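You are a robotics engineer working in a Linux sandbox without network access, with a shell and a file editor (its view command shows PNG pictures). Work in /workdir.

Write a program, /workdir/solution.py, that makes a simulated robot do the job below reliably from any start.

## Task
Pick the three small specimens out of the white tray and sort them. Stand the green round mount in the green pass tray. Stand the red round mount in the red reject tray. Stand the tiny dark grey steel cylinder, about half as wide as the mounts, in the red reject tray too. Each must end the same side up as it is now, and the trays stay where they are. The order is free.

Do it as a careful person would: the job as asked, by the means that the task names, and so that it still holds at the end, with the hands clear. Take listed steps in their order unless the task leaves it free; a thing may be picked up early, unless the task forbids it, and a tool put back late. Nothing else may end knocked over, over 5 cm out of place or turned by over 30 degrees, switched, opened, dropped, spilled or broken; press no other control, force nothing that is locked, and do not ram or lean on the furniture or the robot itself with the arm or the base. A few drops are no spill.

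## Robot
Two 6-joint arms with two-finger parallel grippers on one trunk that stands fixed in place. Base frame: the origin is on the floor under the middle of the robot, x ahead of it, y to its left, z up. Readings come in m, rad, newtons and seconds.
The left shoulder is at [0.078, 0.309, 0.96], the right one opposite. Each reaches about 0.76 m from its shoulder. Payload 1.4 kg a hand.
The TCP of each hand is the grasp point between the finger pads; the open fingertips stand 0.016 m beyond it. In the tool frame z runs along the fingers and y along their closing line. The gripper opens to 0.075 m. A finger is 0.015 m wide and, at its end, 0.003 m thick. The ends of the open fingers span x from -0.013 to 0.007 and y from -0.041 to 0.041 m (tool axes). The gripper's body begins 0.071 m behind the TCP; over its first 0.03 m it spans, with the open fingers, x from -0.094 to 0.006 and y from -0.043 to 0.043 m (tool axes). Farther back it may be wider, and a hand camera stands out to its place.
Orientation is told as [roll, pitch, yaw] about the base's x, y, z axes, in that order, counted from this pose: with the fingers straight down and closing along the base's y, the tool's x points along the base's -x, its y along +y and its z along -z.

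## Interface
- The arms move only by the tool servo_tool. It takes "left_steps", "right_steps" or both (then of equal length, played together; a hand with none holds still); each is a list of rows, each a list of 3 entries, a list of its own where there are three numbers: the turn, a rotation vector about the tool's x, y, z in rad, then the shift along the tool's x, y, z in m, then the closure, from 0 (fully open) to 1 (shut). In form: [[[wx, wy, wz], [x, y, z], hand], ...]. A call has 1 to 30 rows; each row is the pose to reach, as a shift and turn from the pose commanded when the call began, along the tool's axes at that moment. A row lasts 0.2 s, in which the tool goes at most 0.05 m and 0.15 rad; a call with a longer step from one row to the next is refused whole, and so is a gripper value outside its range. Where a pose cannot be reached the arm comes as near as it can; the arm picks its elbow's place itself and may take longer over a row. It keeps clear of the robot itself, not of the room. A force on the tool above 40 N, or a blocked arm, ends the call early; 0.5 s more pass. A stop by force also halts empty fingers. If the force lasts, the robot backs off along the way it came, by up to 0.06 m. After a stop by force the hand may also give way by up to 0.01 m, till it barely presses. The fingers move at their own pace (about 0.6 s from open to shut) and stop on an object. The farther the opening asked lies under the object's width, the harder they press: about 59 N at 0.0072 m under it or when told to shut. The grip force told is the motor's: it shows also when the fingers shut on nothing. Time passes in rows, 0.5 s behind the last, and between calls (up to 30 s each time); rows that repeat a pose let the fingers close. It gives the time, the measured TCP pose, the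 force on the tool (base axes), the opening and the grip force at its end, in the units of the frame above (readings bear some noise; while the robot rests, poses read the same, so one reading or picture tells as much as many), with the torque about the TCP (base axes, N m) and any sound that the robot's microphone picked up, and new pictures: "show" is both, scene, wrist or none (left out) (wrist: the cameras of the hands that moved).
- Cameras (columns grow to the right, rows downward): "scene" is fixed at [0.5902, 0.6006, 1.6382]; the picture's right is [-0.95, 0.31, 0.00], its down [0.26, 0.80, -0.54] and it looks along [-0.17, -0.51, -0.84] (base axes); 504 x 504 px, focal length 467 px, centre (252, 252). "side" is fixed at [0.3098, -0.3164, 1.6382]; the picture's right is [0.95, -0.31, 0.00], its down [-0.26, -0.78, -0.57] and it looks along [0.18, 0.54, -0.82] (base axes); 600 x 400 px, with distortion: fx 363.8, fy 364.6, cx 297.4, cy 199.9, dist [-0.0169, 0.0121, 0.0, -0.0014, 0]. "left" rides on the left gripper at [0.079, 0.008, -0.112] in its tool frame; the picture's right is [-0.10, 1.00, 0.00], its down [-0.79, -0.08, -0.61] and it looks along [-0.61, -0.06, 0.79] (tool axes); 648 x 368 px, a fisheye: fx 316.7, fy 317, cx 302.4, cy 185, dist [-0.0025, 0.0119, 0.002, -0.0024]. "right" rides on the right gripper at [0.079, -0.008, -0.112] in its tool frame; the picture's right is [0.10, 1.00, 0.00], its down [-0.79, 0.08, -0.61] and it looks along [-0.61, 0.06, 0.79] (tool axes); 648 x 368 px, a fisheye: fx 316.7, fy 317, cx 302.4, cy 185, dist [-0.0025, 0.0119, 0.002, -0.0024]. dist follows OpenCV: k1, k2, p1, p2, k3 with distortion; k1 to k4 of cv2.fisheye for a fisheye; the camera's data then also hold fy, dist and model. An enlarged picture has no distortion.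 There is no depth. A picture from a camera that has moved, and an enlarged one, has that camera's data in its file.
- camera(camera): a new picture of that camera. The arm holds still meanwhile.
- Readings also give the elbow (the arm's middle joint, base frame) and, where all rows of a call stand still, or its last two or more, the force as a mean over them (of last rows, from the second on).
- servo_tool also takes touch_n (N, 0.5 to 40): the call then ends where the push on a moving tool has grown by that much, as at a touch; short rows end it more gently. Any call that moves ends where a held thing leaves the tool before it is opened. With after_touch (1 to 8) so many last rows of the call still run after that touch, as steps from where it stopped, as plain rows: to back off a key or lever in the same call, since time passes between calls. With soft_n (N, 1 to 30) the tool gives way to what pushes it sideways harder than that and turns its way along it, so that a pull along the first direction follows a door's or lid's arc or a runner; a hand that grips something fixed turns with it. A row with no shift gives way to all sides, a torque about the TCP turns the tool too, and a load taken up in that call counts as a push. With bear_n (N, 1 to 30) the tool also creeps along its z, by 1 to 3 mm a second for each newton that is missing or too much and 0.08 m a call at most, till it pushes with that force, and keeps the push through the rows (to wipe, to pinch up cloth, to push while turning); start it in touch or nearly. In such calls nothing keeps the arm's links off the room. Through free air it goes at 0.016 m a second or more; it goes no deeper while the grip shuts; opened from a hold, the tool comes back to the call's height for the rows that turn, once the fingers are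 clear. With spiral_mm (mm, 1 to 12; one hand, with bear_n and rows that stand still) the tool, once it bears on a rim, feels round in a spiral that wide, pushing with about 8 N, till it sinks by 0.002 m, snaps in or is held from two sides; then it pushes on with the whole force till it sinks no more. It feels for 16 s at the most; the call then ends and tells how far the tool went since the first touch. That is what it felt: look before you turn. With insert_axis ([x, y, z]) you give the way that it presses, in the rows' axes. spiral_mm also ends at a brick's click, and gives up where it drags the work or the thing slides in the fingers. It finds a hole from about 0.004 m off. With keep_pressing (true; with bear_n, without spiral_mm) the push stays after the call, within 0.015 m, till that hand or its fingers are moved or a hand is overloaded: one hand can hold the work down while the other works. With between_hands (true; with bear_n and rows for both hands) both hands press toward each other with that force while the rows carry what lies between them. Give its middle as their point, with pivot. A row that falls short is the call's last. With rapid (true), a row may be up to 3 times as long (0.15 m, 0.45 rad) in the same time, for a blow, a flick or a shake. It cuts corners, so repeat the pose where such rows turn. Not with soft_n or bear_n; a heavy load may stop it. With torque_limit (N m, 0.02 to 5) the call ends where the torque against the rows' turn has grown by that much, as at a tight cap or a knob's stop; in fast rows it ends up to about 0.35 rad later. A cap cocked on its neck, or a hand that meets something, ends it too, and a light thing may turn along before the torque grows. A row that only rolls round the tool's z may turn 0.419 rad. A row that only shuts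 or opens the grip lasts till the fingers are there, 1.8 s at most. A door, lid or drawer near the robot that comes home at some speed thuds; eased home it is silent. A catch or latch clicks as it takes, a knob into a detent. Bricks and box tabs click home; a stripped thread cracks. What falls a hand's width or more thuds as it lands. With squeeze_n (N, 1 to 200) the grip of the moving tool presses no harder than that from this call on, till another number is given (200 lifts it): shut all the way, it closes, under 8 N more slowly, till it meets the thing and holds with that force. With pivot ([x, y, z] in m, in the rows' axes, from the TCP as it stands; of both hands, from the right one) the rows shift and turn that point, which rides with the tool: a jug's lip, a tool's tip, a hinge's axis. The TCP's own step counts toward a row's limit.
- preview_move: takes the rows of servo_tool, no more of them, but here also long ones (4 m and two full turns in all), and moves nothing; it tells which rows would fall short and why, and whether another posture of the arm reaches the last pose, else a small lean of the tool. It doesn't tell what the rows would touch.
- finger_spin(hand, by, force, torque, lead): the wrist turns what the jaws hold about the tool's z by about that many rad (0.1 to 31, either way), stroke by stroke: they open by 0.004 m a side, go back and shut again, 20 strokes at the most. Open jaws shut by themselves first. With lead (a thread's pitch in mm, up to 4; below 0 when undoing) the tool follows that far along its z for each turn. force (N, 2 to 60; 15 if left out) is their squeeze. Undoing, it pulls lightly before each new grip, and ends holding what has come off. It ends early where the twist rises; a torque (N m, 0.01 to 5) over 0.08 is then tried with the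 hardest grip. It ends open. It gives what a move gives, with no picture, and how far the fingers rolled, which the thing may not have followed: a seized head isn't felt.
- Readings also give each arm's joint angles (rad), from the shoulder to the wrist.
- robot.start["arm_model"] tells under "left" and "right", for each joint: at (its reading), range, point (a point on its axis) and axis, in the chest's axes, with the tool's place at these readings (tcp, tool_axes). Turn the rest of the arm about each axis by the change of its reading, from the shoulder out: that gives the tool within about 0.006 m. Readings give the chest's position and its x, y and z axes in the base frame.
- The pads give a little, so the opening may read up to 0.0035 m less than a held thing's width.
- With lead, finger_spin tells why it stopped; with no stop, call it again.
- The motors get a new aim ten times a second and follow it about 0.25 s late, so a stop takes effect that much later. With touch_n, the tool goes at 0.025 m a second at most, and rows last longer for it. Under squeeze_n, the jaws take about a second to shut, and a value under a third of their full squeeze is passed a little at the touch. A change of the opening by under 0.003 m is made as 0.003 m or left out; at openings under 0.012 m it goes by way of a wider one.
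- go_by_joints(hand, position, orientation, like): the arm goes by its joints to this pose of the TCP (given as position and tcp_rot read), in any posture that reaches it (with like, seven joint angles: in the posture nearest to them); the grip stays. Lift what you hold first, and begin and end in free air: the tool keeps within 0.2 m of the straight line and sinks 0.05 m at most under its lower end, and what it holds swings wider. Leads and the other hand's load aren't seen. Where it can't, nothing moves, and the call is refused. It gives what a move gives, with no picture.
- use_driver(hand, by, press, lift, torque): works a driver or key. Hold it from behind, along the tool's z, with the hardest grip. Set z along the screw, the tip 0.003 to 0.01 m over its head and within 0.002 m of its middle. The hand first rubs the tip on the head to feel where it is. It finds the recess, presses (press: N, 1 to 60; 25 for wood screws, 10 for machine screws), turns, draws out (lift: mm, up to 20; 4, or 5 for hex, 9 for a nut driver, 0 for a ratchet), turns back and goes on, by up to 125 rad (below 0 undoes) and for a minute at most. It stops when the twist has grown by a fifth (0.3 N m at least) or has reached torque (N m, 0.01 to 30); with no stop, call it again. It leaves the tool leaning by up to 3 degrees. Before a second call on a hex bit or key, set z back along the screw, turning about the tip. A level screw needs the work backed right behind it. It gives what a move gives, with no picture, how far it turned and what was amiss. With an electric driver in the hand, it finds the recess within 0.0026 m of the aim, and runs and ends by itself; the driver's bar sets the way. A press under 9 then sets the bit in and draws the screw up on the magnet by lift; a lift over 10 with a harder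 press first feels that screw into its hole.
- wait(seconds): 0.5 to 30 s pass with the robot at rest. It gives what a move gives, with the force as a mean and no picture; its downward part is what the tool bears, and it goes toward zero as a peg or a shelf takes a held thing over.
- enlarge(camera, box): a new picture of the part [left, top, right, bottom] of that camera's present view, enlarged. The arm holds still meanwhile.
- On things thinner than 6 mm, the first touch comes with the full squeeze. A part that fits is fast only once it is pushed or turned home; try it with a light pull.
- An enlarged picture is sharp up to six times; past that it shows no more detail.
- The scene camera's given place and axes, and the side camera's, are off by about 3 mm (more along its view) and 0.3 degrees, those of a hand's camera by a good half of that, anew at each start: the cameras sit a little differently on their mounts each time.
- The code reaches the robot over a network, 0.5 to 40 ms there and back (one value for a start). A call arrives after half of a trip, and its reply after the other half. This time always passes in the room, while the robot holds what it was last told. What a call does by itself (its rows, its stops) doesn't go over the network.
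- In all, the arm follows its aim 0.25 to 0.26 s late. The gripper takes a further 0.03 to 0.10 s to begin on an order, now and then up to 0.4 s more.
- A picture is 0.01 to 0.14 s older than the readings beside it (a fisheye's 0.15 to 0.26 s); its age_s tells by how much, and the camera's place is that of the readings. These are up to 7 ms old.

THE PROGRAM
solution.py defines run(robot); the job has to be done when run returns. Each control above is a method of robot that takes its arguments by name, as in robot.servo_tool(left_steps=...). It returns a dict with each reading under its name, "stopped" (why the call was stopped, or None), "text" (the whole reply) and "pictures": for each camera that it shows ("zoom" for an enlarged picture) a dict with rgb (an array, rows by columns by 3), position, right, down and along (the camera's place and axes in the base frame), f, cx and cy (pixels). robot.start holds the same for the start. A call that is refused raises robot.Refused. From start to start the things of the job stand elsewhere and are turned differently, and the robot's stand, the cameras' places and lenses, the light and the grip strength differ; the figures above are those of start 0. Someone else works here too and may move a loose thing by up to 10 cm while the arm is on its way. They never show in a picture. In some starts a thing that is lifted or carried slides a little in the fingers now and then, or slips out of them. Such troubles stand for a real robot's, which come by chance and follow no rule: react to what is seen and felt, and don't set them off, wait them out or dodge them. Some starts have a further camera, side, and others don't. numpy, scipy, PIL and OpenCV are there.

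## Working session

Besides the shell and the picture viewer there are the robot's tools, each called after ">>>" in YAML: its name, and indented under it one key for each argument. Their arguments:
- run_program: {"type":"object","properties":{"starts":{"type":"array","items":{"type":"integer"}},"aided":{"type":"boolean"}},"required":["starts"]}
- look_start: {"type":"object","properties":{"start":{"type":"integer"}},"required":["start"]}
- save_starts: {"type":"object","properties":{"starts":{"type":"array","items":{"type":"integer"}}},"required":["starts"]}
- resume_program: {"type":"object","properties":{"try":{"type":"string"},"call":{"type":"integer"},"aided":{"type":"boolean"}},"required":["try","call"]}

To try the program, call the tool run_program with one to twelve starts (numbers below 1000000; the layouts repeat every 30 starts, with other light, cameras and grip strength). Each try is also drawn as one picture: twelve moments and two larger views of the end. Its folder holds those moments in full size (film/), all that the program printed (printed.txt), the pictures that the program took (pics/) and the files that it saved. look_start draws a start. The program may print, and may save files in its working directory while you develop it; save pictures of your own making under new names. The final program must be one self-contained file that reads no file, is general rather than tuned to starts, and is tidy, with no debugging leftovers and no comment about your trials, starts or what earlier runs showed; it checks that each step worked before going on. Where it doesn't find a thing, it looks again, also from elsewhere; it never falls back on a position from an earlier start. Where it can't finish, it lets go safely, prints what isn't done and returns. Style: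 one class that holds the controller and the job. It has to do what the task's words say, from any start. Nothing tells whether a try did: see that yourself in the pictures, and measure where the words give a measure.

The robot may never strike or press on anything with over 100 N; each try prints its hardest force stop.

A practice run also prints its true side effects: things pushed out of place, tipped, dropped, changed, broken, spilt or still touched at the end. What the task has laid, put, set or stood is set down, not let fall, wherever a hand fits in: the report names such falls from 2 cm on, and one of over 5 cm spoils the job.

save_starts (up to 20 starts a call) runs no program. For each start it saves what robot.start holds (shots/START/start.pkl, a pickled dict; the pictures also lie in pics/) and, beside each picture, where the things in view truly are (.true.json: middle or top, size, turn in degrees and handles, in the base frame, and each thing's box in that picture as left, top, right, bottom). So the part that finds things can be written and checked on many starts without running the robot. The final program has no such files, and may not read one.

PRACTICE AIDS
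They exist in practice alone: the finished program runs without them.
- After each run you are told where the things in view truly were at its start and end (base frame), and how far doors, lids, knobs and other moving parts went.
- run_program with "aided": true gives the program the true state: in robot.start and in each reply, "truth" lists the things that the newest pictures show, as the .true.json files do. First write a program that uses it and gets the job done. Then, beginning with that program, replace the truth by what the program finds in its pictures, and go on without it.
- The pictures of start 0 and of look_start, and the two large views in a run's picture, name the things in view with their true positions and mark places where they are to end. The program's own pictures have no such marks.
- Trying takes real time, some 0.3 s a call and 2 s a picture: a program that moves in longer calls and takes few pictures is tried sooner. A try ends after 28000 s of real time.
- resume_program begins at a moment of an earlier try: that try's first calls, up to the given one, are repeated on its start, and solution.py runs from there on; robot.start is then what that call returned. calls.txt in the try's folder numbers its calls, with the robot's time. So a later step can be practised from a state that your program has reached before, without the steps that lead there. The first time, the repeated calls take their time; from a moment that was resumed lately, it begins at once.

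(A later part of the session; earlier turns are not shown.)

```bash
cd /workdir/dev; cat p3_vis.py
```

```text
# ------------------------------------------------------------------------------------ vision

def make_view(picture):
    """A picture with its camera's data, in the form that the functions below take."""
    return SimpleNamespace(
        rgb=picture["rgb"].astype(np.float32),
        eye=np.array(picture["position"], float),
        axes=np.stack([picture[key] for key in ("right", "down", "along")], axis=1),
        focal=np.array([picture["f"], picture.get("fy", picture["f"])]),
        centre=np.array([picture["cx"], picture["cy"]]) - 0.5,
        model=picture.get("model"),
        dist=picture.get("dist"))


def project(view, points):
    """Pixel (column, row) of each point; NaN where the lens cannot see it."""
    local = (np.asarray(points) - view.eye) @ view.axes
    across = np.linalg.norm(local[..., :2], axis=-1, keepdims=True) + 1e-12
    angle = np.arctan2(across, local[..., 2:])
    angle = np.where(angle < (1.0 if view.model == "radial" else 1.4), angle, np.nan)
    if view.model == "fisheye":
        radius = angle * np.polyval([*view.dist[::-1], 1.0], angle ** 2)
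        flat = local[..., :2] / across * radius
    else:
        flat = local[..., :2] / across * np.tan(angle)
    if view.model == "radial":
        k1, k2, p1, p2, k3 = view.dist
        r2 = np.sum(flat ** 2, axis=-1, keepdims=True)
        gain = np.polyval([k3, k2, k1, 1.0], r2) + 2 * flat @ np.array([[p2], [p1]])
        flat = flat * gain + r2 * [p2, p1]
    return view.centre + view.focal * flat


def sample(image, pixels):
    """Values of a one-channel image at pixels; NaN outside the image."""
    pixels = np.nan_to_num(pixels, nan=-9.0)
    return map_coordinates(image, [pixels[..., 1], pixels[..., 0]], order=1, cval=np.nan)


def likeness(view, colour):
    """How much each pixel looks like a colour; a clear edge is a step of one or more."""
    red, green, blue = np.moveaxis(cv2.GaussianBlur(view.rgb, (0, 0), 0.7), -1, 0)
    total = red + green + blue + 30
    if colour == "red":
        return np.clip((red - np.maximum(green, blue)) / total / 0.15, 0, 2.0)
    if colour == "green":
        return np.clip((green - np.maximum(red, blue)) / total / 0.08, 0, 3.0)
    if colour == "dark green":
        return np.clip((2 * green - red - blue) / total / 0.08, 0, 3.0)
    low = np.minimum(np.minimum(red, green), blue)
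    high = np.maximum(np.maximum(red, green), blue)
    if colour == "white":
        return np.log(low + 15) / 0.5
    return -np.log(high + 15) / 0.3 - np.clip((high - low) / total - 0.08, 0, 0.15) / 0.03


def layers_of(view, colour):
    """A picture's three channels, on a scale that does not depend on the light, and its likeness to a colour."""
    return [*np.moveaxis(np.log(cv2.GaussianBlur(view.rgb, (0, 0), 0.7) + 15), -1, 0), likeness(view, colour)]


def read_layers(layers, pixels):
    """Colours and likeness at pixels."""
    values = np.stack([sample(layer, pixels) for layer in layers], axis=-1)
    return values[..., :3], values[..., 3]


def blanked(view, corners):
    """A view with a convex solid taken out."""
    rgb = view.rgb.copy()
    cv2.fillConvexPoly(rgb, cv2.convexHull(np.int32(np.nan_to_num(project(view, corners)))), (np.nan,) * 3)
    return changed(view, rgb=rgb)


def frame_box(view, points):
    """The square part of a view that holds some points, as left, top, right, bottom."""
    pixels = project(view, points)
    low, high = np.nanmin(pixels, axis=0), np.nanmax(pixels, axis=0)
    size = np.array(view.rgb.shape[1::-1])
    width = int(min((high - low).max() + 4, size.min()))
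    corner = np.clip((low + high - width) / 2, 0, size - width).astype(int)
    return [*corner.tolist(), *(corner + width).tolist()]


def search(view, like, thing, area, yaws):
    """The pose within an area at which a thing's outline stands out best, and its score.

    The picture is laid onto the planes of the thing's foot and top.  Where both show the thing
    lies its footprint, whatever the angle of view.
    """
    width, height = thing.shape[1:3]
    step = max(width / 36, 0.001)
    band = max(width / 24, 0.002)
    pad = int((np.hypot(*thing.shape[:2]) / 2 + band) / step) + 1
    low, high = np.array(area)
    counts = ((high - low) / step).astype(int) + 1
    xs, ys = (low[i] + step * np.arange(-pad, counts[i] + pad) for i in range(2))
    plane = np.stack(np.meshgrid(xs, ys, [thing.foot[2]], indexing="ij"), axis=-1)[:, :, 0]
    plan = np.minimum(*(sample(like, project(view, plane + z * UP)) for z in (0, height)))

    rings = [np.vstack([ring, ring[:1]]) for ring in (footprint(thing.shape, g) for g in (-band, band))]
    lengths = np.linalg.norm(np.diff(rings[1], axis=0), axis=1)
    rings = [along(ring, lengths, np.arange(32) / 32) for ring in rings]
    best = (-np.inf, None)
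    for yaw in yaws:
        inner, outer = (np.rint(ring @ turn(yaw * UP)[:2, :2].T / step).astype(int) + pad for ring in rings)
        score = np.zeros(counts, np.float32)
        for (i, j), (k, m) in zip(inner, outer):
            contrast = (plan[i:i + counts[0], j:j + counts[1]] - plan[k:k + counts[0], m:m + counts[1]])
            score += np.nan_to_num(np.clip(contrast, -0.5, 1.0))
        cell = np.unravel_index(score.argmax(), score.shape)
        if score[cell] / len(inner) > best[0]:
            foot = np.r_[low + step * np.array(cell), thing.foot[2]]
            best = (score[cell] / len(inner), changed(thing, foot=foot, yaw=yaw))
    return best


def specimen_scores(view, layers, specimen, feet, in_sight):
    """How well a view shows a specimen that stands at each of some places, and how well its top mark."""
    radius, height = specimen.shape[0] / 2, specimen.shape[2]
    toward = (view.eye - feet) * [1, 1, 0]
    toward /= np.linalg.norm(toward, axis=1, keepdims=True)
    frames = np.stack([toward, np.cross(UP, toward), np.broadcast_to(UP, feet.shape)], axis=1)

    def ring(degrees, share, z):
        angles = np.radians(degrees)
        return np.c_[share * radius * np.cos(angles), share * radius * np.sin(angles), np.full(len(angles), z)]

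    def read(points):
        return read_layers(layers, project(view, feet[:, None] + points @ frames))

    outline = np.vstack([ring(range(120, 241, 30), 1, height - CHAMFER / 2), ring(range(-60, 61, 30), 1, CHAMFER),
                         *(ring([-90, 90], 1, share * height) for share in (0.2, 0.5, 0.8))])
    (core, core_like), (inner, _), (outer, _), (around, around_like) = (
        read(scale * outline + (1 - scale) * height / 2 * UP) for scale in (0.84, 0.94, 1.06, 1.16))
    edges = np.tanh(np.linalg.norm(core - around, axis=-1) / 0.5) + np.tanh(np.linalg.norm(inner - outer, axis=-1) / 0.3)
    flank, flank_like = read(np.vstack([ring([-50, 0, 50], 1, share * height) for share in (0.6, 0.75)]))
    face, face_like = read(np.vstack([ring(range(0, 360, 40), share, height) for share in (0.15, 0.4)]))
    if specimen.colour == "grey":
        own = (around.max(axis=-1) - core.max(axis=-1)) / 0.4
        own[:, :5] = 2 - np.ptp(core[:, :5], axis=-1) / 0.3
        mark = (face.min(axis=-1).mean(axis=1) - flank.max(axis=-1).mean(axis=1)) / 0.5
    else:
        own = np.minimum(core_like, flank_like.mean(axis=1, keepdims=True))
        mark = 2 - 2 * np.quantile(face_like, 0.25, axis=1) / np.maximum(flank_like.mean(axis=1), 0.1)
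    seen = in_sight(feet[:, None] + outline @ frames)
    body = np.sum(seen * np.nan_to_num(edges / 2 * np.clip(own, 0, 1)), axis=1) / np.maximum(seen.sum(axis=1), 11)
    return body, np.nan_to_num(np.clip(mark, 0, 1))


def silhouette(view, corners, count):
    """Points spread over the silhouette of a convex solid, their pixels and outward normals."""
    rays = corners - view.eye
    rays /= np.linalg.norm(rays, axis=1, keepdims=True)
    ahead = rays.mean(axis=0)
    across = np.linalg.svd(ahead[None])[2][1:]
    flat = 1000 * (rays @ across.T) / (rays @ ahead)[:, None]
    order = cv2.convexHull(flat.astype(np.float32), returnPoints=False)[:, 0]
    order = np.r_[order, order[0]]
    lengths = np.linalg.norm(np.diff(rays[order], axis=0), axis=1)
    shares = (np.arange(count) + 0.5) / count
    points = along(corners[order], lengths, shares)
    pixels = project(view, points)
    tangents = project(view, along(corners[order], lengths, shares + 1e-3)) - pixels
    normals = tangents[:, ::-1] * [1, -1] / (np.linalg.norm(tangents, axis=1, keepdims=True) + 1e-12)
    facing = np.nansum((pixels - project(view, corners.mean(axis=0))) * normals)
    return points, pixels, normals * np.sign(facing)


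def find_edges(view, like, pixels, normals, reach, sharp):
    """Offset of the nearby edge along each normal; NaN where there is none.

    The edge is where the likeness falls most, or, if sharp, where the colour changes most.
    """
    offsets = np.arange(-reach - 1.5, reach + 1.75, 0.5)
    lines = pixels[:, None] + offsets[:, None] * normals[:, None]
    profile = sample(like, lines)
    fall = profile[:, :-6] - profile[:, 6:]
    slope = profile[:, 2:-4] - profile[:, 4:-2] + 0.2 * fall
    if sharp:
        smooth = cv2.GaussianBlur(view.rgb, (0, 0), 0.7)
        colours = np.stack([sample(smooth[..., channel], lines) for channel in range(3)], axis=-1)
        slope = np.linalg.norm(colours[:, 2:-4] - colours[:, 4:-2], axis=-1)
    slope = np.nan_to_num(np.where(fall > 0.1, slope, 0))
    rows = np.arange(len(pixels))
    peak = np.clip(slope.argmax(axis=1), 1, slope.shape[1] - 2)
    before, top, after = (slope[rows, peak + shift] for shift in (-1, 0, 1))
    between = np.clip(0.5 * (before - after) / np.minimum(before - 2 * top + after, -1e-9), -1, 1)
    return np.where(fall[rows, peak] > 0.25, offsets[peak + 3] + 0.5 * between, np.nan)


def fit(view, like, solids, pivot, spread, reach, usable):
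    """Move convex solids as one body until their silhouettes lie on the picture's edges.

    spread holds the expected size of the turn about the pivot and of the shift (six numbers),
    reach the farthest edge to look for, in pixels, and usable tells which points count.  Returns
    the turn, the shift and the share of the silhouette that the picture confirms.
    """
    def moved(state, points):
        return (points - pivot) @ turn(state[:3]).T + pivot + state[3:]

    state = np.zeros(6)
    stiffness = np.asarray(spread, float) ** -2
    for radius in [*np.geomspace(max(reach, 3), 3, 8), 2.5, 2.5, 2]:
        parts = [silhouette(view, moved(state, corners), 120) for corners in solids]
        points, pixels, normals = (np.vstack(column) for column in zip(*parts))
        points = (points - pivot - state[3:]) @ turn(state[:3]) + pivot
        chosen = usable(points)
        points, pixels, normals = points[chosen], pixels[chosen], normals[chosen]
        if len(points) < 12:
            return np.eye(3), np.zeros(3), 0.0
        offsets = find_edges(view, like, pixels, normals, radius, sharp=radius < 3)
        found = np.isfinite(offsets)
        if found.sum() < 12:
            return np.eye(3), np.zeros(3), 0.0
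        points, normals = points[found], normals[found]
        edges = pixels[found] + offsets[found, None] * normals

        def misses(trial):
            return np.nan_to_num(np.sum((project(view, moved(trial, points)) - edges) * normals, axis=1))

        for _ in range(3):
            miss = misses(state)
            slopes = np.stack([(misses(state + step) - miss) / 1e-6 for step in 1e-6 * np.eye(6)], axis=1)
            # An edge inside the silhouette may be that of something in front; it counts for less.
            weights = 0.25 / (1 + (np.where(miss > 0, 4, 2) * miss / radius) ** 2)
            state -= np.linalg.solve(slopes.T @ (weights[:, None] * slopes) + np.diag(stiffness),
                                     slopes.T @ (weights * miss) + stiffness * state)
    return turn(state[:3]), state[3:], np.sum(np.abs(misses(state)) < max(1.5, 0.0004 / pixel_size(view, pivot))) / len(found)


def sharpen(view, layers, specimen, usable, spread):
    """Shift a specimen to where its outline follows a picture's edges best; returns that share and the specimen.

    spread is the doubt of the height at which it stands.
    """
    ahead = (specimen.foot - view.eye) / np.linalg.norm(specimen.foot - view.eye)
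    frame = np.vstack([np.linalg.svd(ahead[None])[2][1:], 4 * ahead])
    steps = np.array(list(itertools.product(range(-4, 5), range(-4, 5), range(-6, 7)))) @ frame
    ticks, height = np.arange(-20, 21), specimen.foot[2]
    for size in max(specimen.shape) * np.array([0.04, 0.012]):
        tick = max(0.5 * size / pixel_size(view, specimen.foot), 0.4)
        points, pixels, normals = silhouette(view, solid(specimen), 48)
        colours, like = read_layers(layers, pixels[:, None] + tick * ticks[:, None] * normals[:, None])
        strength = np.linalg.norm(colours[:, 4:] - colours[:, :-4], axis=-1) + 0.4 * np.clip(like[:, :-4] - like[:, 4:], -1, 1)
        strength = np.nan_to_num(strength) * usable(points)[:, None]
        strength /= np.maximum(strength.max(axis=1, keepdims=True), 0.2)
        offsets = np.sum((project(view, points + size * steps[:, None]) - pixels) * normals, axis=-1) / tick
        shares = sum(np.interp(offset, ticks[2:-2], line, 0, 0) for offset, line in zip(np.nan_to_num(offsets.T), strength))
        shares = shares / max(usable(points).sum(), 32) - 0.015 * ((specimen.foot[2] + size * steps[:, 2] - height) / spread) ** 2
        specimen = changed(specimen, foot=specimen.foot + size * steps[shares.argmax()])
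    return shares.max(), specimen


def pixel_size(view, point):
    """Metres that a pixel covers at a point."""
    return np.linalg.norm(point - view.eye) / view.focal[0]


def settle(view, thing, slack, usable):
    """Fit an upright thing to a picture, starting within slack of it; returns share and thing."""
    spread = [1e-4, 1e-4, 0.3 if thing.name in TRAYS else 1e-4, 0.05, 0.05, 0.003]
    rotation, shift, share = fit(view, likeness(view, thing.colour), [solid(thing)], thing.foot, spread,
                                 slack / pixel_size(view, thing.foot), usable)
    return share, changed(thing, foot=thing.foot + shift, yaw=thing.yaw + turn_vector(rotation)[2])


def off_label(tray):
    """The test for points of a tray's outline that no label can cover."""
    def usable(points):
        local = in_own_frame(tray, points)
        return (np.abs(local[:, 0]) > LABEL_LENGTH / 2) | (local[:, 2] > tray.shape[2] / 2)
    return usable


def level_by_tray(view, tray, pivot, doubt):
    """Find a tray in front of a hand whose tilt about a pivot is in doubt by some angle.

    Returns the share of the outline that is confirmed, the turn of the view that makes the tray
    level, and the tray as the turned view shows it.
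    """
    like = likeness(view, tray.colour)
    area = (pivot[:2] - [0.06, 0.2], pivot[:2] + [0.26, 0.2])
    tilts = np.linspace(-doubt, doubt, 5 if doubt > 0.06 else 3)
    guesses = []
    for roll, pitch, rise in itertools.product(tilts, tilts, (-doubt / 8, 0, doubt / 8)):
        tilt = turn([roll, pitch, 0])
        tilted = changed(view, eye=pivot + tilt @ (view.eye - pivot), axes=tilt @ view.axes)
        score, guess = search(tilted, like, changed(tray, foot=(BENCH_Z + rise) * UP), area, TRAY_YAWS)
        guesses.append((score, guess, tilt, tilted))
    fits = []
    for _, guess, tilt, tilted in sorted(guesses, key=lambda entry: -entry[0])[:6]:
        rotation, shift, share = fit(tilted, like, [solid(guess)], pivot, [doubt, doubt, 0.2, 0.03, 0.03, doubt / 6],
                                     20, off_label(guess))
        level = Rotation.align_vectors([UP], [rotation @ UP])[0].as_matrix()
        foot = pivot + level @ (rotation @ (guess.foot - pivot) + shift)
        if abs(foot[2] - BENCH_Z) < 0.3 * doubt and np.linalg.norm(turn_vector(level @ tilt)) < 2.2 * doubt:
            fits.append((share, level @ tilt, changed(tray, foot=foot, yaw=guess.yaw + turn_vector(level @ rotation)[2])))
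    return max(fits, key=lambda entry: entry[0], default=(0.0, None, None))
```

```bash
cd /workdir/dev; sed -n 1,330p p4_ctl.py
```

```text
# ----------------------------------------------------------------------------------- the job

class SpecimenSorter:
    """Finds the trays and specimens, and carries each specimen to its tray.

    Poses in this class are true ones.  Each hand keeps the turn and the shift (hand.twist,
    hand.offset) that lead from its readings to its true pose.  A step that does not work out
    raises RuntimeError; the hands are then freed, and the specimen is looked for anew.
    """

    def __init__(self, robot):
        self.robot = robot
        self.reading = robot.start
        self.fixed_cameras = [name for name in ("scene", "side") if name in robot.start["pictures"]]
        self.hands = [self.make_hand(side) for side in ("left", "right")]
        self.things = {}
        self.last_seen = {}
        self.lane_x = np.inf
        self.back_x = np.inf

    def make_hand(self, side):
        model = self.reading["arm_model"][side]
        live = [i for i, axis in enumerate(model["axis"]) if np.any(axis)]
        at, limits, points, axes = (np.array(model[key], float)[live] for key in ("at", "range", "point", "axis"))
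        chain = SimpleNamespace(
            at=at, limits=limits, points=points, axes=axes / np.linalg.norm(axes, axis=1, keepdims=True),
            tcp=np.array(model["tcp"]), tool=np.array(model["tool_axes"]).T,
            chest=np.array(self.reading["chest position"]), chest_axes=np.array(self.reading["chest axes"]).T)
        hand = SimpleNamespace(
            side=side, chain=chain, shoulder=chain.chest + chain.chest_axes @ np.r_[points[0, :2], points[1, 2]],
            twist=np.eye(3), offset=np.zeros(3), measured=False, camera_shift=None,
            gap=FULL_GAP, sag=LEAST_SAG, parked=False, load=None, grip=None)
        hand.aim, hand.aim_axes = self.read_pose(hand)
        return hand

    def other(self, hand):
        return self.hands[hand is self.hands[0]]

    # ---- moving

    def read_pose(self, hand):
        """TCP and tool axes as the robot reads them."""
        return np.array(self.reading[hand.side + "_position"]), tool_axes(*self.reading[hand.side + "_tcp_rot"])

    def true_pose(self, hand):
        """Nip and tool axes as they truly are."""
        position, axes = self.read_pose(hand)
        axes = hand.twist @ axes
        return position + hand.offset + axes @ NIP, axes

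    @staticmethod
    def as_read(hand, nip, axes):
        """What the robot reads when a hand truly has this nip and these axes."""
        return nip - axes @ NIP - hand.offset, hand.twist.T @ axes

    def miss(self, hand, nip):
        """The way from where the nip is to where it should be."""
        return nip - self.true_pose(hand)[0]

    def lead(self, hand):
        """How far the command lies below the hand."""
        return self.read_pose(hand)[0][2] - hand.aim[2]

    def send(self, hand, shift, axes=None, speed=0.05, pause=1, **options):
        """Shift a hand's command straight and smoothly, and turn it to axes of the readings' frame."""
        axes = hand.aim_axes if axes is None else axes
        if shift.any() and arm_stretch(hand.shoulder, hand.aim + shift, axes) > FULL_STRETCH:
            raise RuntimeError(f"the {hand.side} arm is too short")
        spin = turn_vector(axes @ hand.aim_axes.T)
        rows = int(np.ceil(max(np.linalg.norm(shift) / (0.2 * speed), np.linalg.norm(spin) / 0.08, 1)))
        shares = np.arange(1, rows + 1) / rows
        shares = np.r_[shares - 0.5 * np.sin(2 * np.pi * shares) / (2 * np.pi), np.ones(pause)]
        closure = float(np.clip(1 - hand.gap / FULL_GAP, 0, 1))
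        reached = 0.0
        for part in np.array_split(shares, len(shares) // 30 + 1):
            steps = [[(hand.aim_axes.T @ spin * share).tolist(), (hand.aim_axes.T @ shift * share).tolist(), closure]
                     for share in part - reached]
            self.reading = self.robot.servo_tool(**{hand.side + "_steps": steps}, **options)
            if self.reading["stopped"]:
                hand.aim, hand.aim_axes = self.read_pose(hand)
                raise RuntimeError(f"the {hand.side} hand was stopped ({self.reading['stopped']})")
            hand.aim = hand.aim + shift * (part[-1] - reached)
            hand.aim_axes = turn(spin * (part[-1] - reached)) @ hand.aim_axes
            reached = part[-1]
            if hand.load and not self.holds(hand):
                raise RuntimeError(f"the {hand.load.name} has left the fingers")

    def move(self, hand, nip, axes, tolerance):
        """Go straight to a pose, aiming high by the arm's sag, and make up for what is left."""
        position, read_axes = self.as_read(hand, nip, axes)
        if arm_posture(hand.chain, position, read_axes) is None:
            raise RuntimeError(f"the {hand.side} hand cannot reach {np.round(nip, 3)}")
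        hand.parked = False
        self.send(hand, position + hand.sag * UP - hand.aim, read_axes, 0.08 if hand.load else 0.15)
        for _ in range(2):
            miss = self.miss(hand, nip)
            miss[2] = max(miss[2], 0) + min(miss[2] + 0.008, 0)
            if np.linalg.norm(miss) > tolerance:
                self.send(hand, 0.8 * miss)

    def rise(self, hand, z):
        """Go straight up to a height, and note how far the arm sags under its command."""
        for _ in range(4):
            lacking = z - self.true_pose(hand)[0][2]
            if lacking > 0.003:
                self.send(hand, lacking * UP)
                hand.sag = max(-self.lead(hand), LEAST_SAG)

    def lower(self, hand, nip, beyond=0.0):
        """Come down onto a place, or beyond it, in ever shorter steps; an empty hand steers on the way.

        Returns whether something stopped the hand; it then rests there without pressing.
        """
        free_lead = np.inf
        for _ in range(20):
            step = self.miss(hand, nip)
            height = -step[2]
            if height + beyond < 0.001:
                break
            step[:2] *= 0 if hand.load or height < 0.004 else 0.8
            step[2] = -min(max(0.6 * height, 0.003), height + beyond)
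            self.send(hand, step, speed=0.04)
            follows = height + self.miss(hand, nip)[2] > -0.5 * step[2]
            free_lead = self.lead(hand) if follows else min(free_lead, self.lead(hand))
            pressed = self.lead(hand) - max(free_lead, 0)
            if pressed > (0.0055 if hand.load and height < 0.006 else 0.012):
                self.send(hand, pressed * UP)
                return True
        return False

    def travel(self, hand, nip, axes, tolerance=0.005):
        """Go to a pose along the lane of the trays, with the other hand out of the way."""
        self.park(self.other(hand))
        self.rise(hand, min(nip[2], HOVER_Z))
        start, start_axes = self.true_pose(hand)
        if abs(start[1] - nip[1]) > 0.06:
            for end, end_axes in ((start, start_axes), (nip, axes)):
                if end[0] > self.lane_x + 0.01:
                    self.move(hand, np.array([self.lane_x, end[1], max(end[2], nip[2])]), end_axes, 0.012)
        self.move(hand, nip, axes, tolerance)

    def park(self, hand):
        """Take a hand back to its own side."""
        if hand.parked:
            return
        self.rise(hand, HOVER_Z)
        nip = self.true_pose(hand)[0]
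        if nip[2] < LOOK_Z - 0.01:
            self.send(hand, np.array([-LOOK_BACK / 2, 0, LOOK_Z - nip[2]]), speed=0.15)
        self.move(hand, PARKING * [1, np.sign(hand.shoulder[1]), 1], tool_axes(0, -LEANS[0], 0), 0.03)
        hand.parked = True

    def set_gap(self, hand, gap):
        """Open or shut the fingers, and give them time."""
        if gap != hand.gap:
            hand.gap = gap
            self.send(hand, np.zeros(3), pause=5 if gap == 0 else 3, squeeze_n=SQUEEZE_N)

    # ---- seeing

    def picture(self, camera, box=None):
        """A new view from a camera, or an enlarged one of a box in it."""
        if box is None:
            return make_view(self.robot.camera(camera=camera)["pictures"][camera])
        return make_view(self.robot.enlarge(camera=camera, box=box)["pictures"]["zoom"])

    def fixed_picture(self, camera, area):
        """A fixed camera's view, enlarged about an area of the bench."""
        corners = np.array(list(itertools.product(*zip(*area), (BENCH_Z, BENCH_Z + 0.03))))
        return self.picture(camera, frame_box(make_view(self.robot.start["pictures"][camera]), corners))

    @staticmethod
    def in_tool_frame(view, reading, side):
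        """A hand camera's view with its place told in the tool frame."""
        axes = tool_axes(*reading[side + "_tcp_rot"])
        return changed(view, eye=axes.T @ (view.eye - reading[side + "_position"]), axes=axes.T @ view.axes)

    def in_base_frame(self, hand, view):
        """A view told in the tool frame, put at its true place."""
        nip, axes = self.true_pose(hand)
        shift = np.zeros(3) if hand.camera_shift is None else hand.camera_shift
        return changed(view, eye=nip + axes @ (view.eye + shift - NIP), axes=axes @ view.axes)

    def hand_picture(self, hand, points=None):
        """A view from a hand, told in the tool frame; enlarged about points of that frame, if given."""
        box = None
        if points is not None:
            start = self.robot.start
            box = frame_box(self.in_tool_frame(make_view(start["pictures"][hand.side]), start, hand.side), points)
        return self.in_tool_frame(self.picture(hand.side, box), self.reading, hand.side)

    def check_camera(self, hand):
        """Measure on the fingertips how the hand's camera sits off its nominal place."""
        self.set_gap(hand, 0.06)
        tips = both_sides(FINGERTIP, self.reading[hand.side + "_finger_gap"])
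        view = self.hand_picture(hand, np.vstack(tips) * [1, 1.3, 1.5])
        _, shift, share = fit(view, likeness(view, "grey"), tips, np.zeros(3), [1e-5] * 3 + [0.003] * 3,
                              0.005 / pixel_size(view, NIP), lambda points: points[:, 2] > 0.001)
        if share > 0.6 and np.linalg.norm(shift) < 0.01:
            hand.camera_shift = -shift

    def register(self, hand, picture, name):
        """Find a tray in a hand's picture, and learn from it how the hand truly stands.

        The tray lies level on the bench, which gives the hand's tilt and height.  If it is about
        where it was, it gives the rest of the hand's pose too; otherwise it has been moved.
        """
        pivot = self.read_pose(hand)[0] + hand.offset
        doubt = np.radians(3 if hand.measured else 6)
        view = self.in_base_frame(hand, picture)
        if hand.load:
            view = blanked(view, self.true_pose(hand)[0] + 1.25 * (solid(hand.load) - hand.load.foot - hand.grip.lift * UP))
        share, level, tray = level_by_tray(view, make_thing(name, BENCH_Z), pivot, doubt)
        if share < 0.45:
            return False
        known = self.things.get(name, tray)
        swing = turn(((known.yaw - tray.yaw + np.pi / 2) % np.pi - np.pi / 2) * UP)
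        shift = known.foot - pivot - swing @ (tray.foot - pivot)
        if np.linalg.norm(turn_vector(swing)) > 2.3 * doubt or np.linalg.norm(shift[:2]) > 0.45 * doubt:
            known, swing, shift = tray, np.eye(3), np.zeros(3)
        shift[2] = BENCH_Z - tray.foot[2]
        self.things[name] = changed(known, foot=np.r_[known.foot[:2], BENCH_Z])
        hand.twist, hand.offset, hand.measured = swing @ level @ hand.twist, hand.offset + shift, True
        return True

    def trays(self):
        return [self.things[name] for name in TRAYS if name in self.things]

    def tray_under(self, point):
        """The tray that a point is over, or None."""
        return next((tray for tray in self.trays() if outside(tray, point) < 0), None)

    def ground(self, points):
        """The places of points on what lies under them."""
        points = np.array(points, float)
        points[..., 2] = BENCH_Z + TRAY_FLOOR * np.any([outside(tray, points) < 0 for tray in self.trays()], axis=0)
        return points

    def in_sight(self, view, points, rise):
        """Which points no tray's wall hides, if the view shows the bench too high by rise."""
        rays = view.eye - points
        seen = np.ones(points.shape[:-1], bool)
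        for tray in self.trays():
            depth = np.maximum(BENCH_Z + tray.shape[2] + rise + 0.001 - points[..., 2:], 0)
            at_rim = outside(tray, points + rays * depth / rays[..., 2:])
            seen &= (depth[..., 0] == 0) | np.where(outside(tray, points) < 0, at_rim < -TRAY_WALL, at_rim > 0)
        return seen

    def spot(self, view, name, area, tops=(UP,), rises=(0.0,)):
        """A specimen in an area of a view, or None; tops are the poses, rises the heights to allow for."""
        specimen = make_thing(name, BENCH_Z)
        layers = layers_of(view, specimen.colour)
        step = specimen.shape[0] / 12
        feet = self.ground(grid(area, step))
        free = (feet[:, 0] < self.back_x + 0.015) | (feet[:, 2] > BENCH_Z)
        for thing in self.things.values():
            if thing.name in SPECIMENS and thing.name != name and specimen.colour == "grey":
                free &= outside(thing, feet) > 0.003
        if not free.any():
            return None

        def best(feet, rise):
            feet = feet + rise * UP
            body, mark = specimen_scores(view, layers, specimen, feet, lambda points: self.in_sight(view, points, rise))
            index = np.argmax(body * (0.6 + 0.4 * mark))
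            return body[index] * (0.6 + 0.4 * mark[index]), feet[index], rise

        _, foot, rise = max((best(feet[free], rise) for rise in rises), key=lambda entry: entry[0])
        score, foot, rise = best(self.ground(grid((foot[:2] - step, foot[:2] + step), step / 3)), rise)
        if score < 0.4:
            return None
        ray = foot + specimen.shape[2] / 2 * UP - view.eye
        fits = []
        for top in tops:
            guess = posed(specimen, top)
            lower = guess.shape[2] / 2
            along_ray = (foot[2] - rise + lower - view.eye[2]) / ray[2]
            guess.foot = view.eye + np.clip(along_ray, 0.8, 1.2) * ray - lower * UP
            share, guess = sharpen(view, layers, guess, lambda points: self.in_sight(view, points, 0), max(0.0015, *rises))
            fits.append((share - 0.05 * lies(guess), guess))
        share, specimen = max(fits, key=lambda entry: entry[0])
        specimen.dbg = (round(float(score), 2), [round(float(f[0]), 2) for f in fits])
        return specimen

    def note(self, specimen):
        """Remember where a specimen stands."""
        self.things[specimen.name] = changed(specimen, foot=self.ground(specimen.foot))
        self.last_seen[specimen.name] = specimen.foot

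    def take_stock(self, view, area, names):
        """Look for some specimens in an area of a view; returns the names of those seen."""
        seen = []
        for name in sorted(names, key=lambda name: SPECIMENS[name][0] == "grey"):
            specimen = self.spot(view, name, area)
            if specimen:
                self.note(specimen)
                seen.append(name)
        return seen

    def close_look(self, hand, name):
        """A specimen under the hand as an enlarged picture shows it, or None; and the way of the look."""
        foot = self.things[name].foot
        nip, axes = self.true_pose(hand)
        region = foot + np.array(list(itertools.product((-0.03, 0.03), (-0.035, 0.035), (0, 0.02))))
        view = self.in_base_frame(hand, self.hand_picture(hand, (region - nip) @ axes + NIP))
        specimen = self.spot(view, name, (foot[:2] - 0.02, foot[:2] + 0.02), np.arange(-0.009, 0.01, 0.003))
        return specimen, (foot - view.eye) / np.linalg.norm(foot - view.eye)

    def measure(self, hand, name, range_trust=1.0):
        """Correct a specimen's place, and the hand's height, by a close look."""
        specimen, ray = self.close_look(hand, name)
        known = self.things.pop(name)
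        if specimen is None:
            raise RuntimeError(f"the {name} is not where it was")
        specimen.foot = specimen.foot - (1 - range_trust) * ray * (ray @ (specimen.foot - known.foot))
        self.note(specimen)
        hand.offset = hand.offset + self.things[name].foot - specimen.foot

    def lookout(self, hand, point):
        """The nip and axes from which a hand looks at a point of the bench, or None."""
        for yaw in HAND_YAWS[np.abs(HAND_YAWS) < 1.0]:
            nip = np.r_[point[:2], LOOK_Z] - LOOK_BACK * turn(yaw * UP)[:, 0]
            axes = tool_axes(0, -LEANS[0], yaw)
            if np.isfinite(self.strain(hand, nip, axes)) and self.can_work(hand, nip, axes, self.back_x):
                return nip, axes
        return None

    def look_at(self, hand, tray, y):
```

```bash
cd /workdir/dev; sed -n 331,700p p4_ctl.py; cat hooks.py
```

```text
        """Look at a tray from in front of it, as near to some y as need be; returns the view."""
        places = [tray.foot, np.r_[tray.foot[0], np.clip(y, tray.foot[1] - 0.08, tray.foot[1] + 0.08)]]
        pose = self.lookout(hand, places[0]) or self.lookout(hand, places[1])
        if pose is None:
            raise RuntimeError(f"the {hand.side} hand cannot look at the {tray.name}")
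        self.travel(hand, *pose, 0.015)
        if hand.camera_shift is None:
            self.check_camera(hand)
        picture = self.hand_picture(hand)
        if not self.register(hand, picture, tray.name):
            del self.things[tray.name]
            raise RuntimeError(f"the {tray.name} is not where it was")
        return self.in_base_frame(hand, picture)

    def around(self, point, reach):
        """The stretch of the bench's lane within some reach of a point."""
        return (np.array([min(self.lane_x, point[0]) - 0.075, point[1] - reach]),
                np.array([max(self.lane_x, point[0]) + 0.075, point[1] + reach]))

    # ---- finding

    def survey(self, name):
        """Look for a tray with the fixed cameras; the white one is known by a mount in it."""
        found = []
        for camera in self.fixed_cameras:
            view = self.picture(camera)
            tray = make_thing(name, BENCH_Z)
            for _ in range(3 if name == "white tray" else 1):
                score, guess = search(view, likeness(view, tray.colour), tray, WORK_AREA, TRAY_YAWS)
                if score < 0.45:
                    break
                found.append((score, camera, settle(view, guess, 0.008, off_label(guess))[1]))
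                view = blanked(view, solid(guess))
        for _, camera, tray in sorted(found, key=lambda entry: -entry[0]):
            if name not in self.things or np.linalg.norm(self.things[name].foot - tray.foot) > 0.02:
                self.things[name] = changed(tray, foot=np.r_[tray.foot[:2], BENCH_Z])
            if name != "white tray" or np.isfinite(self.lane_x):
                return
            area = (solid(tray)[:, :2].min(axis=0), solid(tray)[:, :2].max(axis=0))
            if set(self.take_stock(self.fixed_picture(camera, area), area, SPECIMENS)) - {"steel cylinder"}:
                return
            self.things = {tray.name: tray for tray in self.trays() if tray.name != name}

    def sweep(self, name):
        """Look for a tray with the hands, from well in front of the bench."""
        for hand, y in itertools.product(self.hands, (0.35, 0.1)):
            nip = np.array([PARKING[0] + 0.04, y * np.sign(hand.shoulder[1]), LOOK_Z + 0.03])
            self.travel(hand, nip, tool_axes(0, -LEANS[0], 0), 0.02)
            if self.register(hand, self.hand_picture(hand), name):
                return

    def find_trays(self):
        """Make sure that all trays are known; the white one shows where the bench is free."""
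        for name, look in itertools.product(TRAYS, (self.survey, self.sweep)):
            if name not in self.things:
                for hand in self.hands:
                    self.park(hand)
                look(name)
        if "white tray" in self.things and not np.isfinite(self.lane_x):
            white = self.things["white tray"]
            self.lane_x, self.back_x = white.foot[0], solid(white)[:, 0].max()

    def find(self, name):
        """Look for a specimen, near its last place first: with the fixed cameras, then with the hands."""
        for hand in self.hands:
            self.park(hand)
        last = self.last_seen.get(name, self.trays()[0].foot)
        ys = [y for y in last[1] + 0.17 * np.array([0, -1, 1, -2, 2, -3, 3, -4, 4]) if abs(y) < WORK_AREA[1][1]]
        for y, camera in itertools.product(ys, self.fixed_cameras):
            near = min(self.trays(), key=lambda tray: abs(tray.foot[1] - y))
            area = self.around([near.foot[0], y], 0.09)
            if self.take_stock(self.fixed_picture(camera, (area[0] - 0.02, area[1] + 0.02)), area, [name]):
                return
        for tray in sorted(self.trays(), key=lambda tray: abs(tray.foot[1] - last[1])):
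            for hand in self.hands:
                if self.lookout(hand, tray.foot):
                    if self.take_stock(self.look_at(hand, tray, tray.foot[1]), self.around(tray.foot, 0.22), [name]):
                        return
        raise RuntimeError(f"the {name} cannot be found")

    # ---- planning

    @staticmethod
    def grips(specimen, held=None):
        """The ways for the fingers to stand at a specimen; a held one keeps its lean and lift."""
        width, _, height, _ = specimen.shape
        lifts = (height / 4, 0.75 * height - 0.003)
        return [SimpleNamespace(lean=lean, lift=lift, gap=width + 2 * room, axes=tool_axes(0, -lean, yaw),
                                cost=0.03 * abs(yaw) + 0.3 * lean + 30 * lift * lift / height - 5 * room)
                for lean, lift, room, yaw in itertools.product(LEANS, lifts, FINGER_ROOMS, HAND_YAWS)
                if held is None or (lean, lift) == (held.lean, held.lift)]

    def clearance(self, points, name):
        """Least distance from points to the trays' walls and to the specimens but one."""
        least = np.inf
        for thing in self.things.values():
            if thing.name != name:
                across = outside(thing, points)
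                if thing.name in TRAYS:
                    across = np.abs(across + TRAY_WALL / 2) - TRAY_WALL / 2
                above = points[:, 2] - thing.foot[2] - thing.shape[2]
                least = min(least, np.maximum(across, above).min())
        return least

    def strain(self, hand, nip, axes):
        """The cost of a pose for an arm: a nearly straight one sags, and follows badly."""
        stretch = arm_stretch(hand.shoulder, *self.as_read(hand, nip, axes)) + (0 if hand.measured else 0.008)
        return np.inf if stretch > MOST_STRETCH else 100 * max(stretch - EASY_STRETCH, 0) ** 2

    def can_work(self, hand, nip, axes, limit):
        """Whether a hand reaches a pose, and its bulk stays in front of some x."""
        if ((np.vstack(both_sides(BULK)) - NIP) @ axes.T + nip)[:, 0].max() > limit:
            return False
        angles = arm_posture(hand.chain, *self.as_read(hand, nip, axes))
        if angles is None:
            return False
        wrist = nip + axes @ (WRIST - NIP)
        motor = hand.twist @ arm_frames(hand.chain, angles)[3][4]
        motor *= -np.sign(motor @ axes[:, 0])
        return wrist[0] + WRIST_MOTOR[0] * motor[0] + WRIST_MOTOR[1] * np.hypot(*motor[1:]) < limit

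    def choose(self, hand, specimen, places, held=None):
        """The best of some (cost, foot) places for a hand and a specimen, with its grip and cost, or None."""
        options = [(cost + grip.cost, foot, grip) for (cost, foot), grip
                   in itertools.product(places, self.grips(specimen, held))]
        best, least = None, np.inf
        for cost, foot, grip in sorted(options, key=lambda option: option[0]):
            if cost >= least:
                break
            nip = foot + grip.lift * UP
            cost += self.strain(hand, nip, grip.axes)
            if cost >= least:
                continue
            points = np.vstack(both_sides(FINGER, grip.gap) + both_sides(BULK))
            room = self.clearance((points - NIP) @ grip.axes.T + nip, specimen.name)
            cost += 12 * max(0.008 - room, 0)
            tray = self.tray_under(foot)
            limit = max(self.back_x, solid(tray)[:, 0].max() - 0.02) if tray else self.back_x
            if room > 0.001 and cost < least and self.can_work(hand, nip, grip.axes, limit):
                best, least = SimpleNamespace(foot=foot, grip=grip, cost=cost), cost
        return best

    def places_in(self, tray, specimen):
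        """Free (cost, foot) places in a tray; a tray for two specimens is filled from its ends."""
        shared = sum(entry[2] == tray.name for entry in SPECIMENS.values()) > 1
        wanted = tray.foot + np.outer([-1, 1], turn(tray.yaw * UP)[:, 0]) * (0.025 if shared else 0)
        places = []
        for x, y in itertools.product(np.arange(-0.06, 0.061, 0.01), repeat=2):
            foot = tray.foot + [x, y, TRAY_FLOOR]
            room = self.clearance(foot[None], specimen.name) - specimen.shape[0] / 2
            if outside(tray, foot) < 0 and room > 0.012:
                cost = np.linalg.norm((wanted - foot)[:, :2], axis=1).min() + 0.3 * x + 2 * max(0.025 - room, 0)
                places.append((cost, foot))
        return places

    def destination(self, hand, specimen, held):
        """Where a hand takes a specimen: into its tray, or else within the other hand's reach; or None."""
        other = self.other(hand)
        goals = self.places_in(self.things[SPECIMENS[specimen.name][2]], specimen)
        choice = self.choose(hand, specimen, goals, held)
        if choice or self.choose(other, specimen, goals) is None:
            return choice
        for tray in self.trays():
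            onward = [self.choose(other, specimen, [place]) for place in self.places_in(tray, specimen)]
            choice = self.choose(hand, specimen, [(RELAY_COST + each.cost, each.foot) for each in onward if each], held)
            if choice:
                return choice
        return None

    def plan(self, specimen):
        """The hand that moves a specimen next."""
        costs = {}
        for index, hand in enumerate(self.hands):
            start = self.choose(hand, specimen, [(0, specimen.foot)])
            end = start and self.destination(hand, specimen, start.grip)
            if end:
                costs[index] = start.cost + end.cost + 0.04 * hand.parked
        if not costs:
            del self.things[specimen.name]
            raise RuntimeError(f"no hand can bring the {specimen.name} to its tray")
        return self.hands[min(costs, key=costs.get)]

    # ---- handling

    def holds(self, hand):
        """Whether a hand's load is still between its fingers."""
        return self.reading[hand.side + "_finger_gap"] > 0.4 * hand.load.shape[0]

    def approach(self, hand, name):
        """Bring the open fingers over a specimen, as a close look confirms; returns the grip."""
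        for _ in range(4):
            specimen = self.things[name]
            choice = self.choose(hand, specimen, [(0, specimen.foot)])
            if choice is None:
                break
            self.set_gap(hand, choice.grip.gap)
            self.travel(hand, np.r_[specimen.foot[:2], HOVER_Z], choice.grip.axes)
            self.measure(hand, name)
            if np.linalg.norm(self.miss(hand, self.things[name].foot)[:2]) < 0.012:
                return choice.grip
        raise RuntimeError(f"the {hand.side} hand cannot take the {name}")

    def pick(self, hand, name):
        """Take a specimen and lift it clear."""
        grip = self.approach(hand, name)
        if self.lower(hand, self.things[name].foot + (grip.lift + 0.012) * UP):
            raise RuntimeError(f"the fingers met something above the {name}")
        self.measure(hand, name, range_trust=0.3)
        specimen = self.things[name]
        nip = specimen.foot + grip.lift * UP
        if np.linalg.norm(self.miss(hand, nip)[:2]) > 0.008:
            raise RuntimeError(f"the {name} is not between the fingers")
        if self.lower(hand, nip) and self.miss(hand, nip)[2] < -0.004:
            raise RuntimeError(f"the fingers met something beside the {name}")
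        del self.things[name]
        self.set_gap(hand, 0)
        if not -0.0045 < self.reading[hand.side + "_finger_gap"] - specimen.shape[0] < 0.002:
            raise RuntimeError(f"the fingers missed the {name}")
        hand.load, hand.grip = specimen, grip
        self.rise(hand, CARRY_Z + grip.lift)

    def place(self, hand):
        """Carry the held specimen to its tray, or to the other hand's reach, and set it down."""
        specimen, checked = hand.load, None
        for _ in range(5):
            choice = self.destination(hand, specimen, hand.grip)
            if choice is None:
                break
            tray = self.tray_under(choice.foot)
            if checked and checked.name == tray.name and np.linalg.norm(checked.foot - tray.foot) < 0.03:
                self.set_down(hand, choice.foot, choice.grip)
                return
            short = [min(choice.foot[0], tray.foot[0] - 0.03), choice.foot[1], CARRY_Z + hand.grip.lift]
            self.travel(hand, np.array(short), choice.grip.axes, 0.01)
            picture = self.hand_picture(hand)
            if self.register(hand, picture, tray.name):
                checked = tray
                inside = [name for name in SPECIMENS if name in self.things and outside(tray, self.things[name].foot) < 0]
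                self.take_stock(self.in_base_frame(hand, picture), self.around(tray.foot, 0.08), inside)
            else:
                self.survey(tray.name)
        raise RuntimeError(f"the {hand.side} hand finds no place for the {specimen.name}")

    def set_down(self, hand, foot, grip):
        """Lower the held specimen onto a place till the ground stops it, let go and look at it."""
        name = hand.load.name
        self.travel(hand, np.r_[foot[:2], CARRY_Z + grip.lift], grip.axes)
        nip = foot + grip.lift * UP
        if not self.lower(hand, nip, beyond=0.015) or self.miss(hand, nip)[2] < -0.014:
            raise RuntimeError(f"the {name} did not come to rest where it should")
        self.note(changed(hand.load, foot=self.true_pose(hand)[0]))
        self.let_go(hand)
        specimen, _ = self.close_look(hand, name)
        if specimen:
            self.note(specimen)
        else:
            del self.things[name]

    def let_go(self, hand):
        """Open the fingers a little, and lift them clear."""
        hand.load = None
        gap = self.reading[hand.side + "_finger_gap"]
        if hand.gap == 0 and gap > 0.002:
            self.set_gap(hand, min(gap + 2 * FINGER_ROOMS[1] + 0.003, FULL_GAP))
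        self.rise(hand, HOVER_Z)

    def free(self, hand):
        """Leave a hand empty and clear of the trays: what it still holds goes back where it was."""
        if hand.load and self.holds(hand) and not self.attempt(self.set_down, hand, hand.load.foot, hand.grip):
            if hand.load:
                self.attempt(self.lower, hand, self.ground(self.true_pose(hand)[0]) + hand.grip.lift * UP, 0.015)
        if hand.load:
            self.last_seen[hand.load.name] = self.true_pose(hand)[0]
        self.let_go(hand)

    # ---- the whole job

    def attempt(self, step, *arguments):
        """Take a step; returns whether it worked."""
        try:
            step(*arguments)
        except (RuntimeError, self.robot.Refused) as trouble:
            print(f"Trouble: {trouble}.")
            return False
        return True

    def is_sorted(self, name):
        goal = self.things.get(SPECIMENS[name][2])
        return name in self.things and goal is not None and outside(goal, self.things[name].foot) < -TRAY_WALL

    def advance(self, name):
        """Take one step with a specimen: find it, or move it on."""
        self.find_trays()
        for needed in ("white tray", SPECIMENS[name][2]):
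            if needed not in self.things:
                raise RuntimeError(f"the {needed} cannot be found")
        if name not in self.things:
            self.find(name)
            return
        foot = self.things[name].foot
        hand = self.plan(self.things[name])
        tray = min(self.trays(), key=lambda tray: outside(tray, foot))
        view = self.look_at(hand, tray, foot[1])
        self.take_stock(view, self.around(foot, 0.13), [each for each in SPECIMENS if not self.is_sorted(each)])
        if not self.is_sorted(name) and self.plan(self.things[name]) is hand:
            self.pick(hand, name)
            self.place(hand)

    def review(self):
        """Clear the view, and forget where the specimens are, so that they are looked for anew."""
        self.things = {tray.name: tray for tray in self.trays()}
        for hand in self.hands:
            self.park(hand)
        for name in sorted({goal for _, _, goal in SPECIMENS.values()}):
            self.survey(name)

    def run(self):
        troubles = dict.fromkeys(SPECIMENS, 0)
        reviewed = False
        for _ in range(TRIES * 2 * len(SPECIMENS)):
            pending = [name for name in SPECIMENS if not self.is_sorted(name) and troubles[name] < TRIES]
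            if not pending and reviewed:
                break
            if not pending:
                self.attempt(self.review)
                reviewed = True
                continue
            name = min(pending, key=lambda name: (troubles[name] // 2, name in self.things))
            reviewed &= name not in self.things
            if not self.attempt(self.advance, name):
                troubles[name] += 1
                for hand in self.hands:
                    self.attempt(self.free, hand)
        for hand in self.hands:
            self.attempt(self.park, hand)
        for name in SPECIMENS:
            if not self.is_sorted(name):
                print(f"Not done: the {name} is not in the {SPECIMENS[name][2]}.")
            elif not self.things[name].upright:
                print(f"Not done: the {name} does not show its top side.")


def run(robot):
    SpecimenSorter(robot).run()


# ---- development hooks
import pickle as _pk, traceback as _tb
_LOG = []; _REC = []
def _f(v):
    if isinstance(v, SimpleNamespace):
        if hasattr(v, 'side'): return v.side[0].upper()
        if hasattr(v, 'cost') and hasattr(v, 'foot'): return f'<choice {_f(v.foot)} {_f(v.grip)} {v.cost:.3f}>'
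        if hasattr(v, 'foot'): return f"<{v.name} {np.round(v.foot*1000,1).tolist()} {np.degrees(v.yaw):.0f} {'' if getattr(v,'upright',1) else 'NOMARK'}>"
        return f'<grip {np.degrees(v.lean):.0f} {np.degrees(np.arctan2(-v.axes[0,1],v.axes[1,1])):.0f} {v.lift} {v.gap:.3f}>' if hasattr(v,'lean') else '<view>'
    if isinstance(v, np.ndarray): return str(np.round(v*1000, 1).tolist()) if v.size <= 3 else '<arr>'
    if isinstance(v, (tuple, list)): return '(' + ','.join(map(_f, v[:4])) + ')'
    if isinstance(v, float): return f'{v:.3f}'
    return '<fn>' if callable(v) else str(v)
class _Robot:
    def __init__(s, r): s.r = r; s.start = r.start; s.Refused = r.Refused; _REC.append(('start', {}, r.start)); s.npic = 0
    def __getattr__(s, n):
        def call(**k):
            try: o = getattr(s.r, n)(**k)
            except s.Refused as e: _REC.append((n, k, str(e))); raise
            _REC.append((n, k, o))
            if n in ('camera', 'enlarge'): _LOG.append(f"    [{len(_REC)-1}] pic {k}")
            return o
        return call
def _wrap(n):
    fn = getattr(SpecimenSorter, n)
    def w(self, *a, **k):
        if n in _TOP: _LOG.append(f"[{len(_REC)-1}] t{self.reading['t']} {n} {_f(a)}")
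        o = fn(self, *a, **k); x = ''
        h = a[0] if a and hasattr(a[0], 'side') else None
        if n == 'send':
            r = self.reading; x = f"nip {_f(self.true_pose(h)[0])} lag {_f(self.read_pose(h)[0]-h.aim)} F {r[h.side+'_force']} gap {r[h.side+'_finger_gap']} {r[h.side+'_gripper_force']}"
            x += ' '.join(l for l in r['text'].split('\n') if 'sound' in l or 'hear' in l)
            _LOG.append(f"      [{len(_REC)-1}] {h.side[0]} {x}"); return o
        if n in ('register', 'measure'): x = f"E {np.degrees(turn_vector(h.twist)).round(1).tolist()} d {_f(h.offset)} nip {_f(self.true_pose(h)[0])}"
        if n == 'register': x += ' ' + _f(self.things.get(a[2]))
        if n == 'check_camera': x = _f(h.camera_shift)
        if n == 'survey': x = ' '.join(map(_f, self.things.values()))
        if n not in _TOP or o is not None or x: _LOG.append(f"  {n} {_f(a)} -> {_f(o)} {x}")
        return o
    setattr(SpecimenSorter, n, w)
_TOP = ('pick', 'place', 'set_down', 'look_at', 'find', 'free', 'advance', 'sweep', 'right_up')
for _n in _TOP + ('send', 'register', 'measure', 'check_camera', 'survey', 'plan', 'spot', 'approach', 'lower', 'destination', 'relay'):
    if hasattr(SpecimenSorter, _n): _wrap(_n)
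_fit = fit
def fit(*a, **k):
    o = _fit(*a, **k); _LOG.append(f"        fit share {o[2]:.2f}"); return o
_ss = specimen_scores
def specimen_scores(*a):
    b, m = _ss(*a); i = np.argmax(b * (0.6 + 0.4 * m))
    if len(b) < 70: _LOG.append(f"        score {b[i]:.2f} mark {m[i]:.2f} {_f(a[2][i])}")
    return b, m
_print = print
def print(*a): _print(*a); _LOG.append('PRINT ' + ' '.join(map(str, a)))
_run = run
def run(robot):
    try: _run(_Robot(robot))
    except Exception: _LOG.append(_tb.format_exc()); print(_tb.format_exc().splitlines()[-1])
    finally:
        open('log.txt', 'w').write('\n'.join(_LOG)); _pk.dump(_REC, open('rec.pkl', 'wb'))
```

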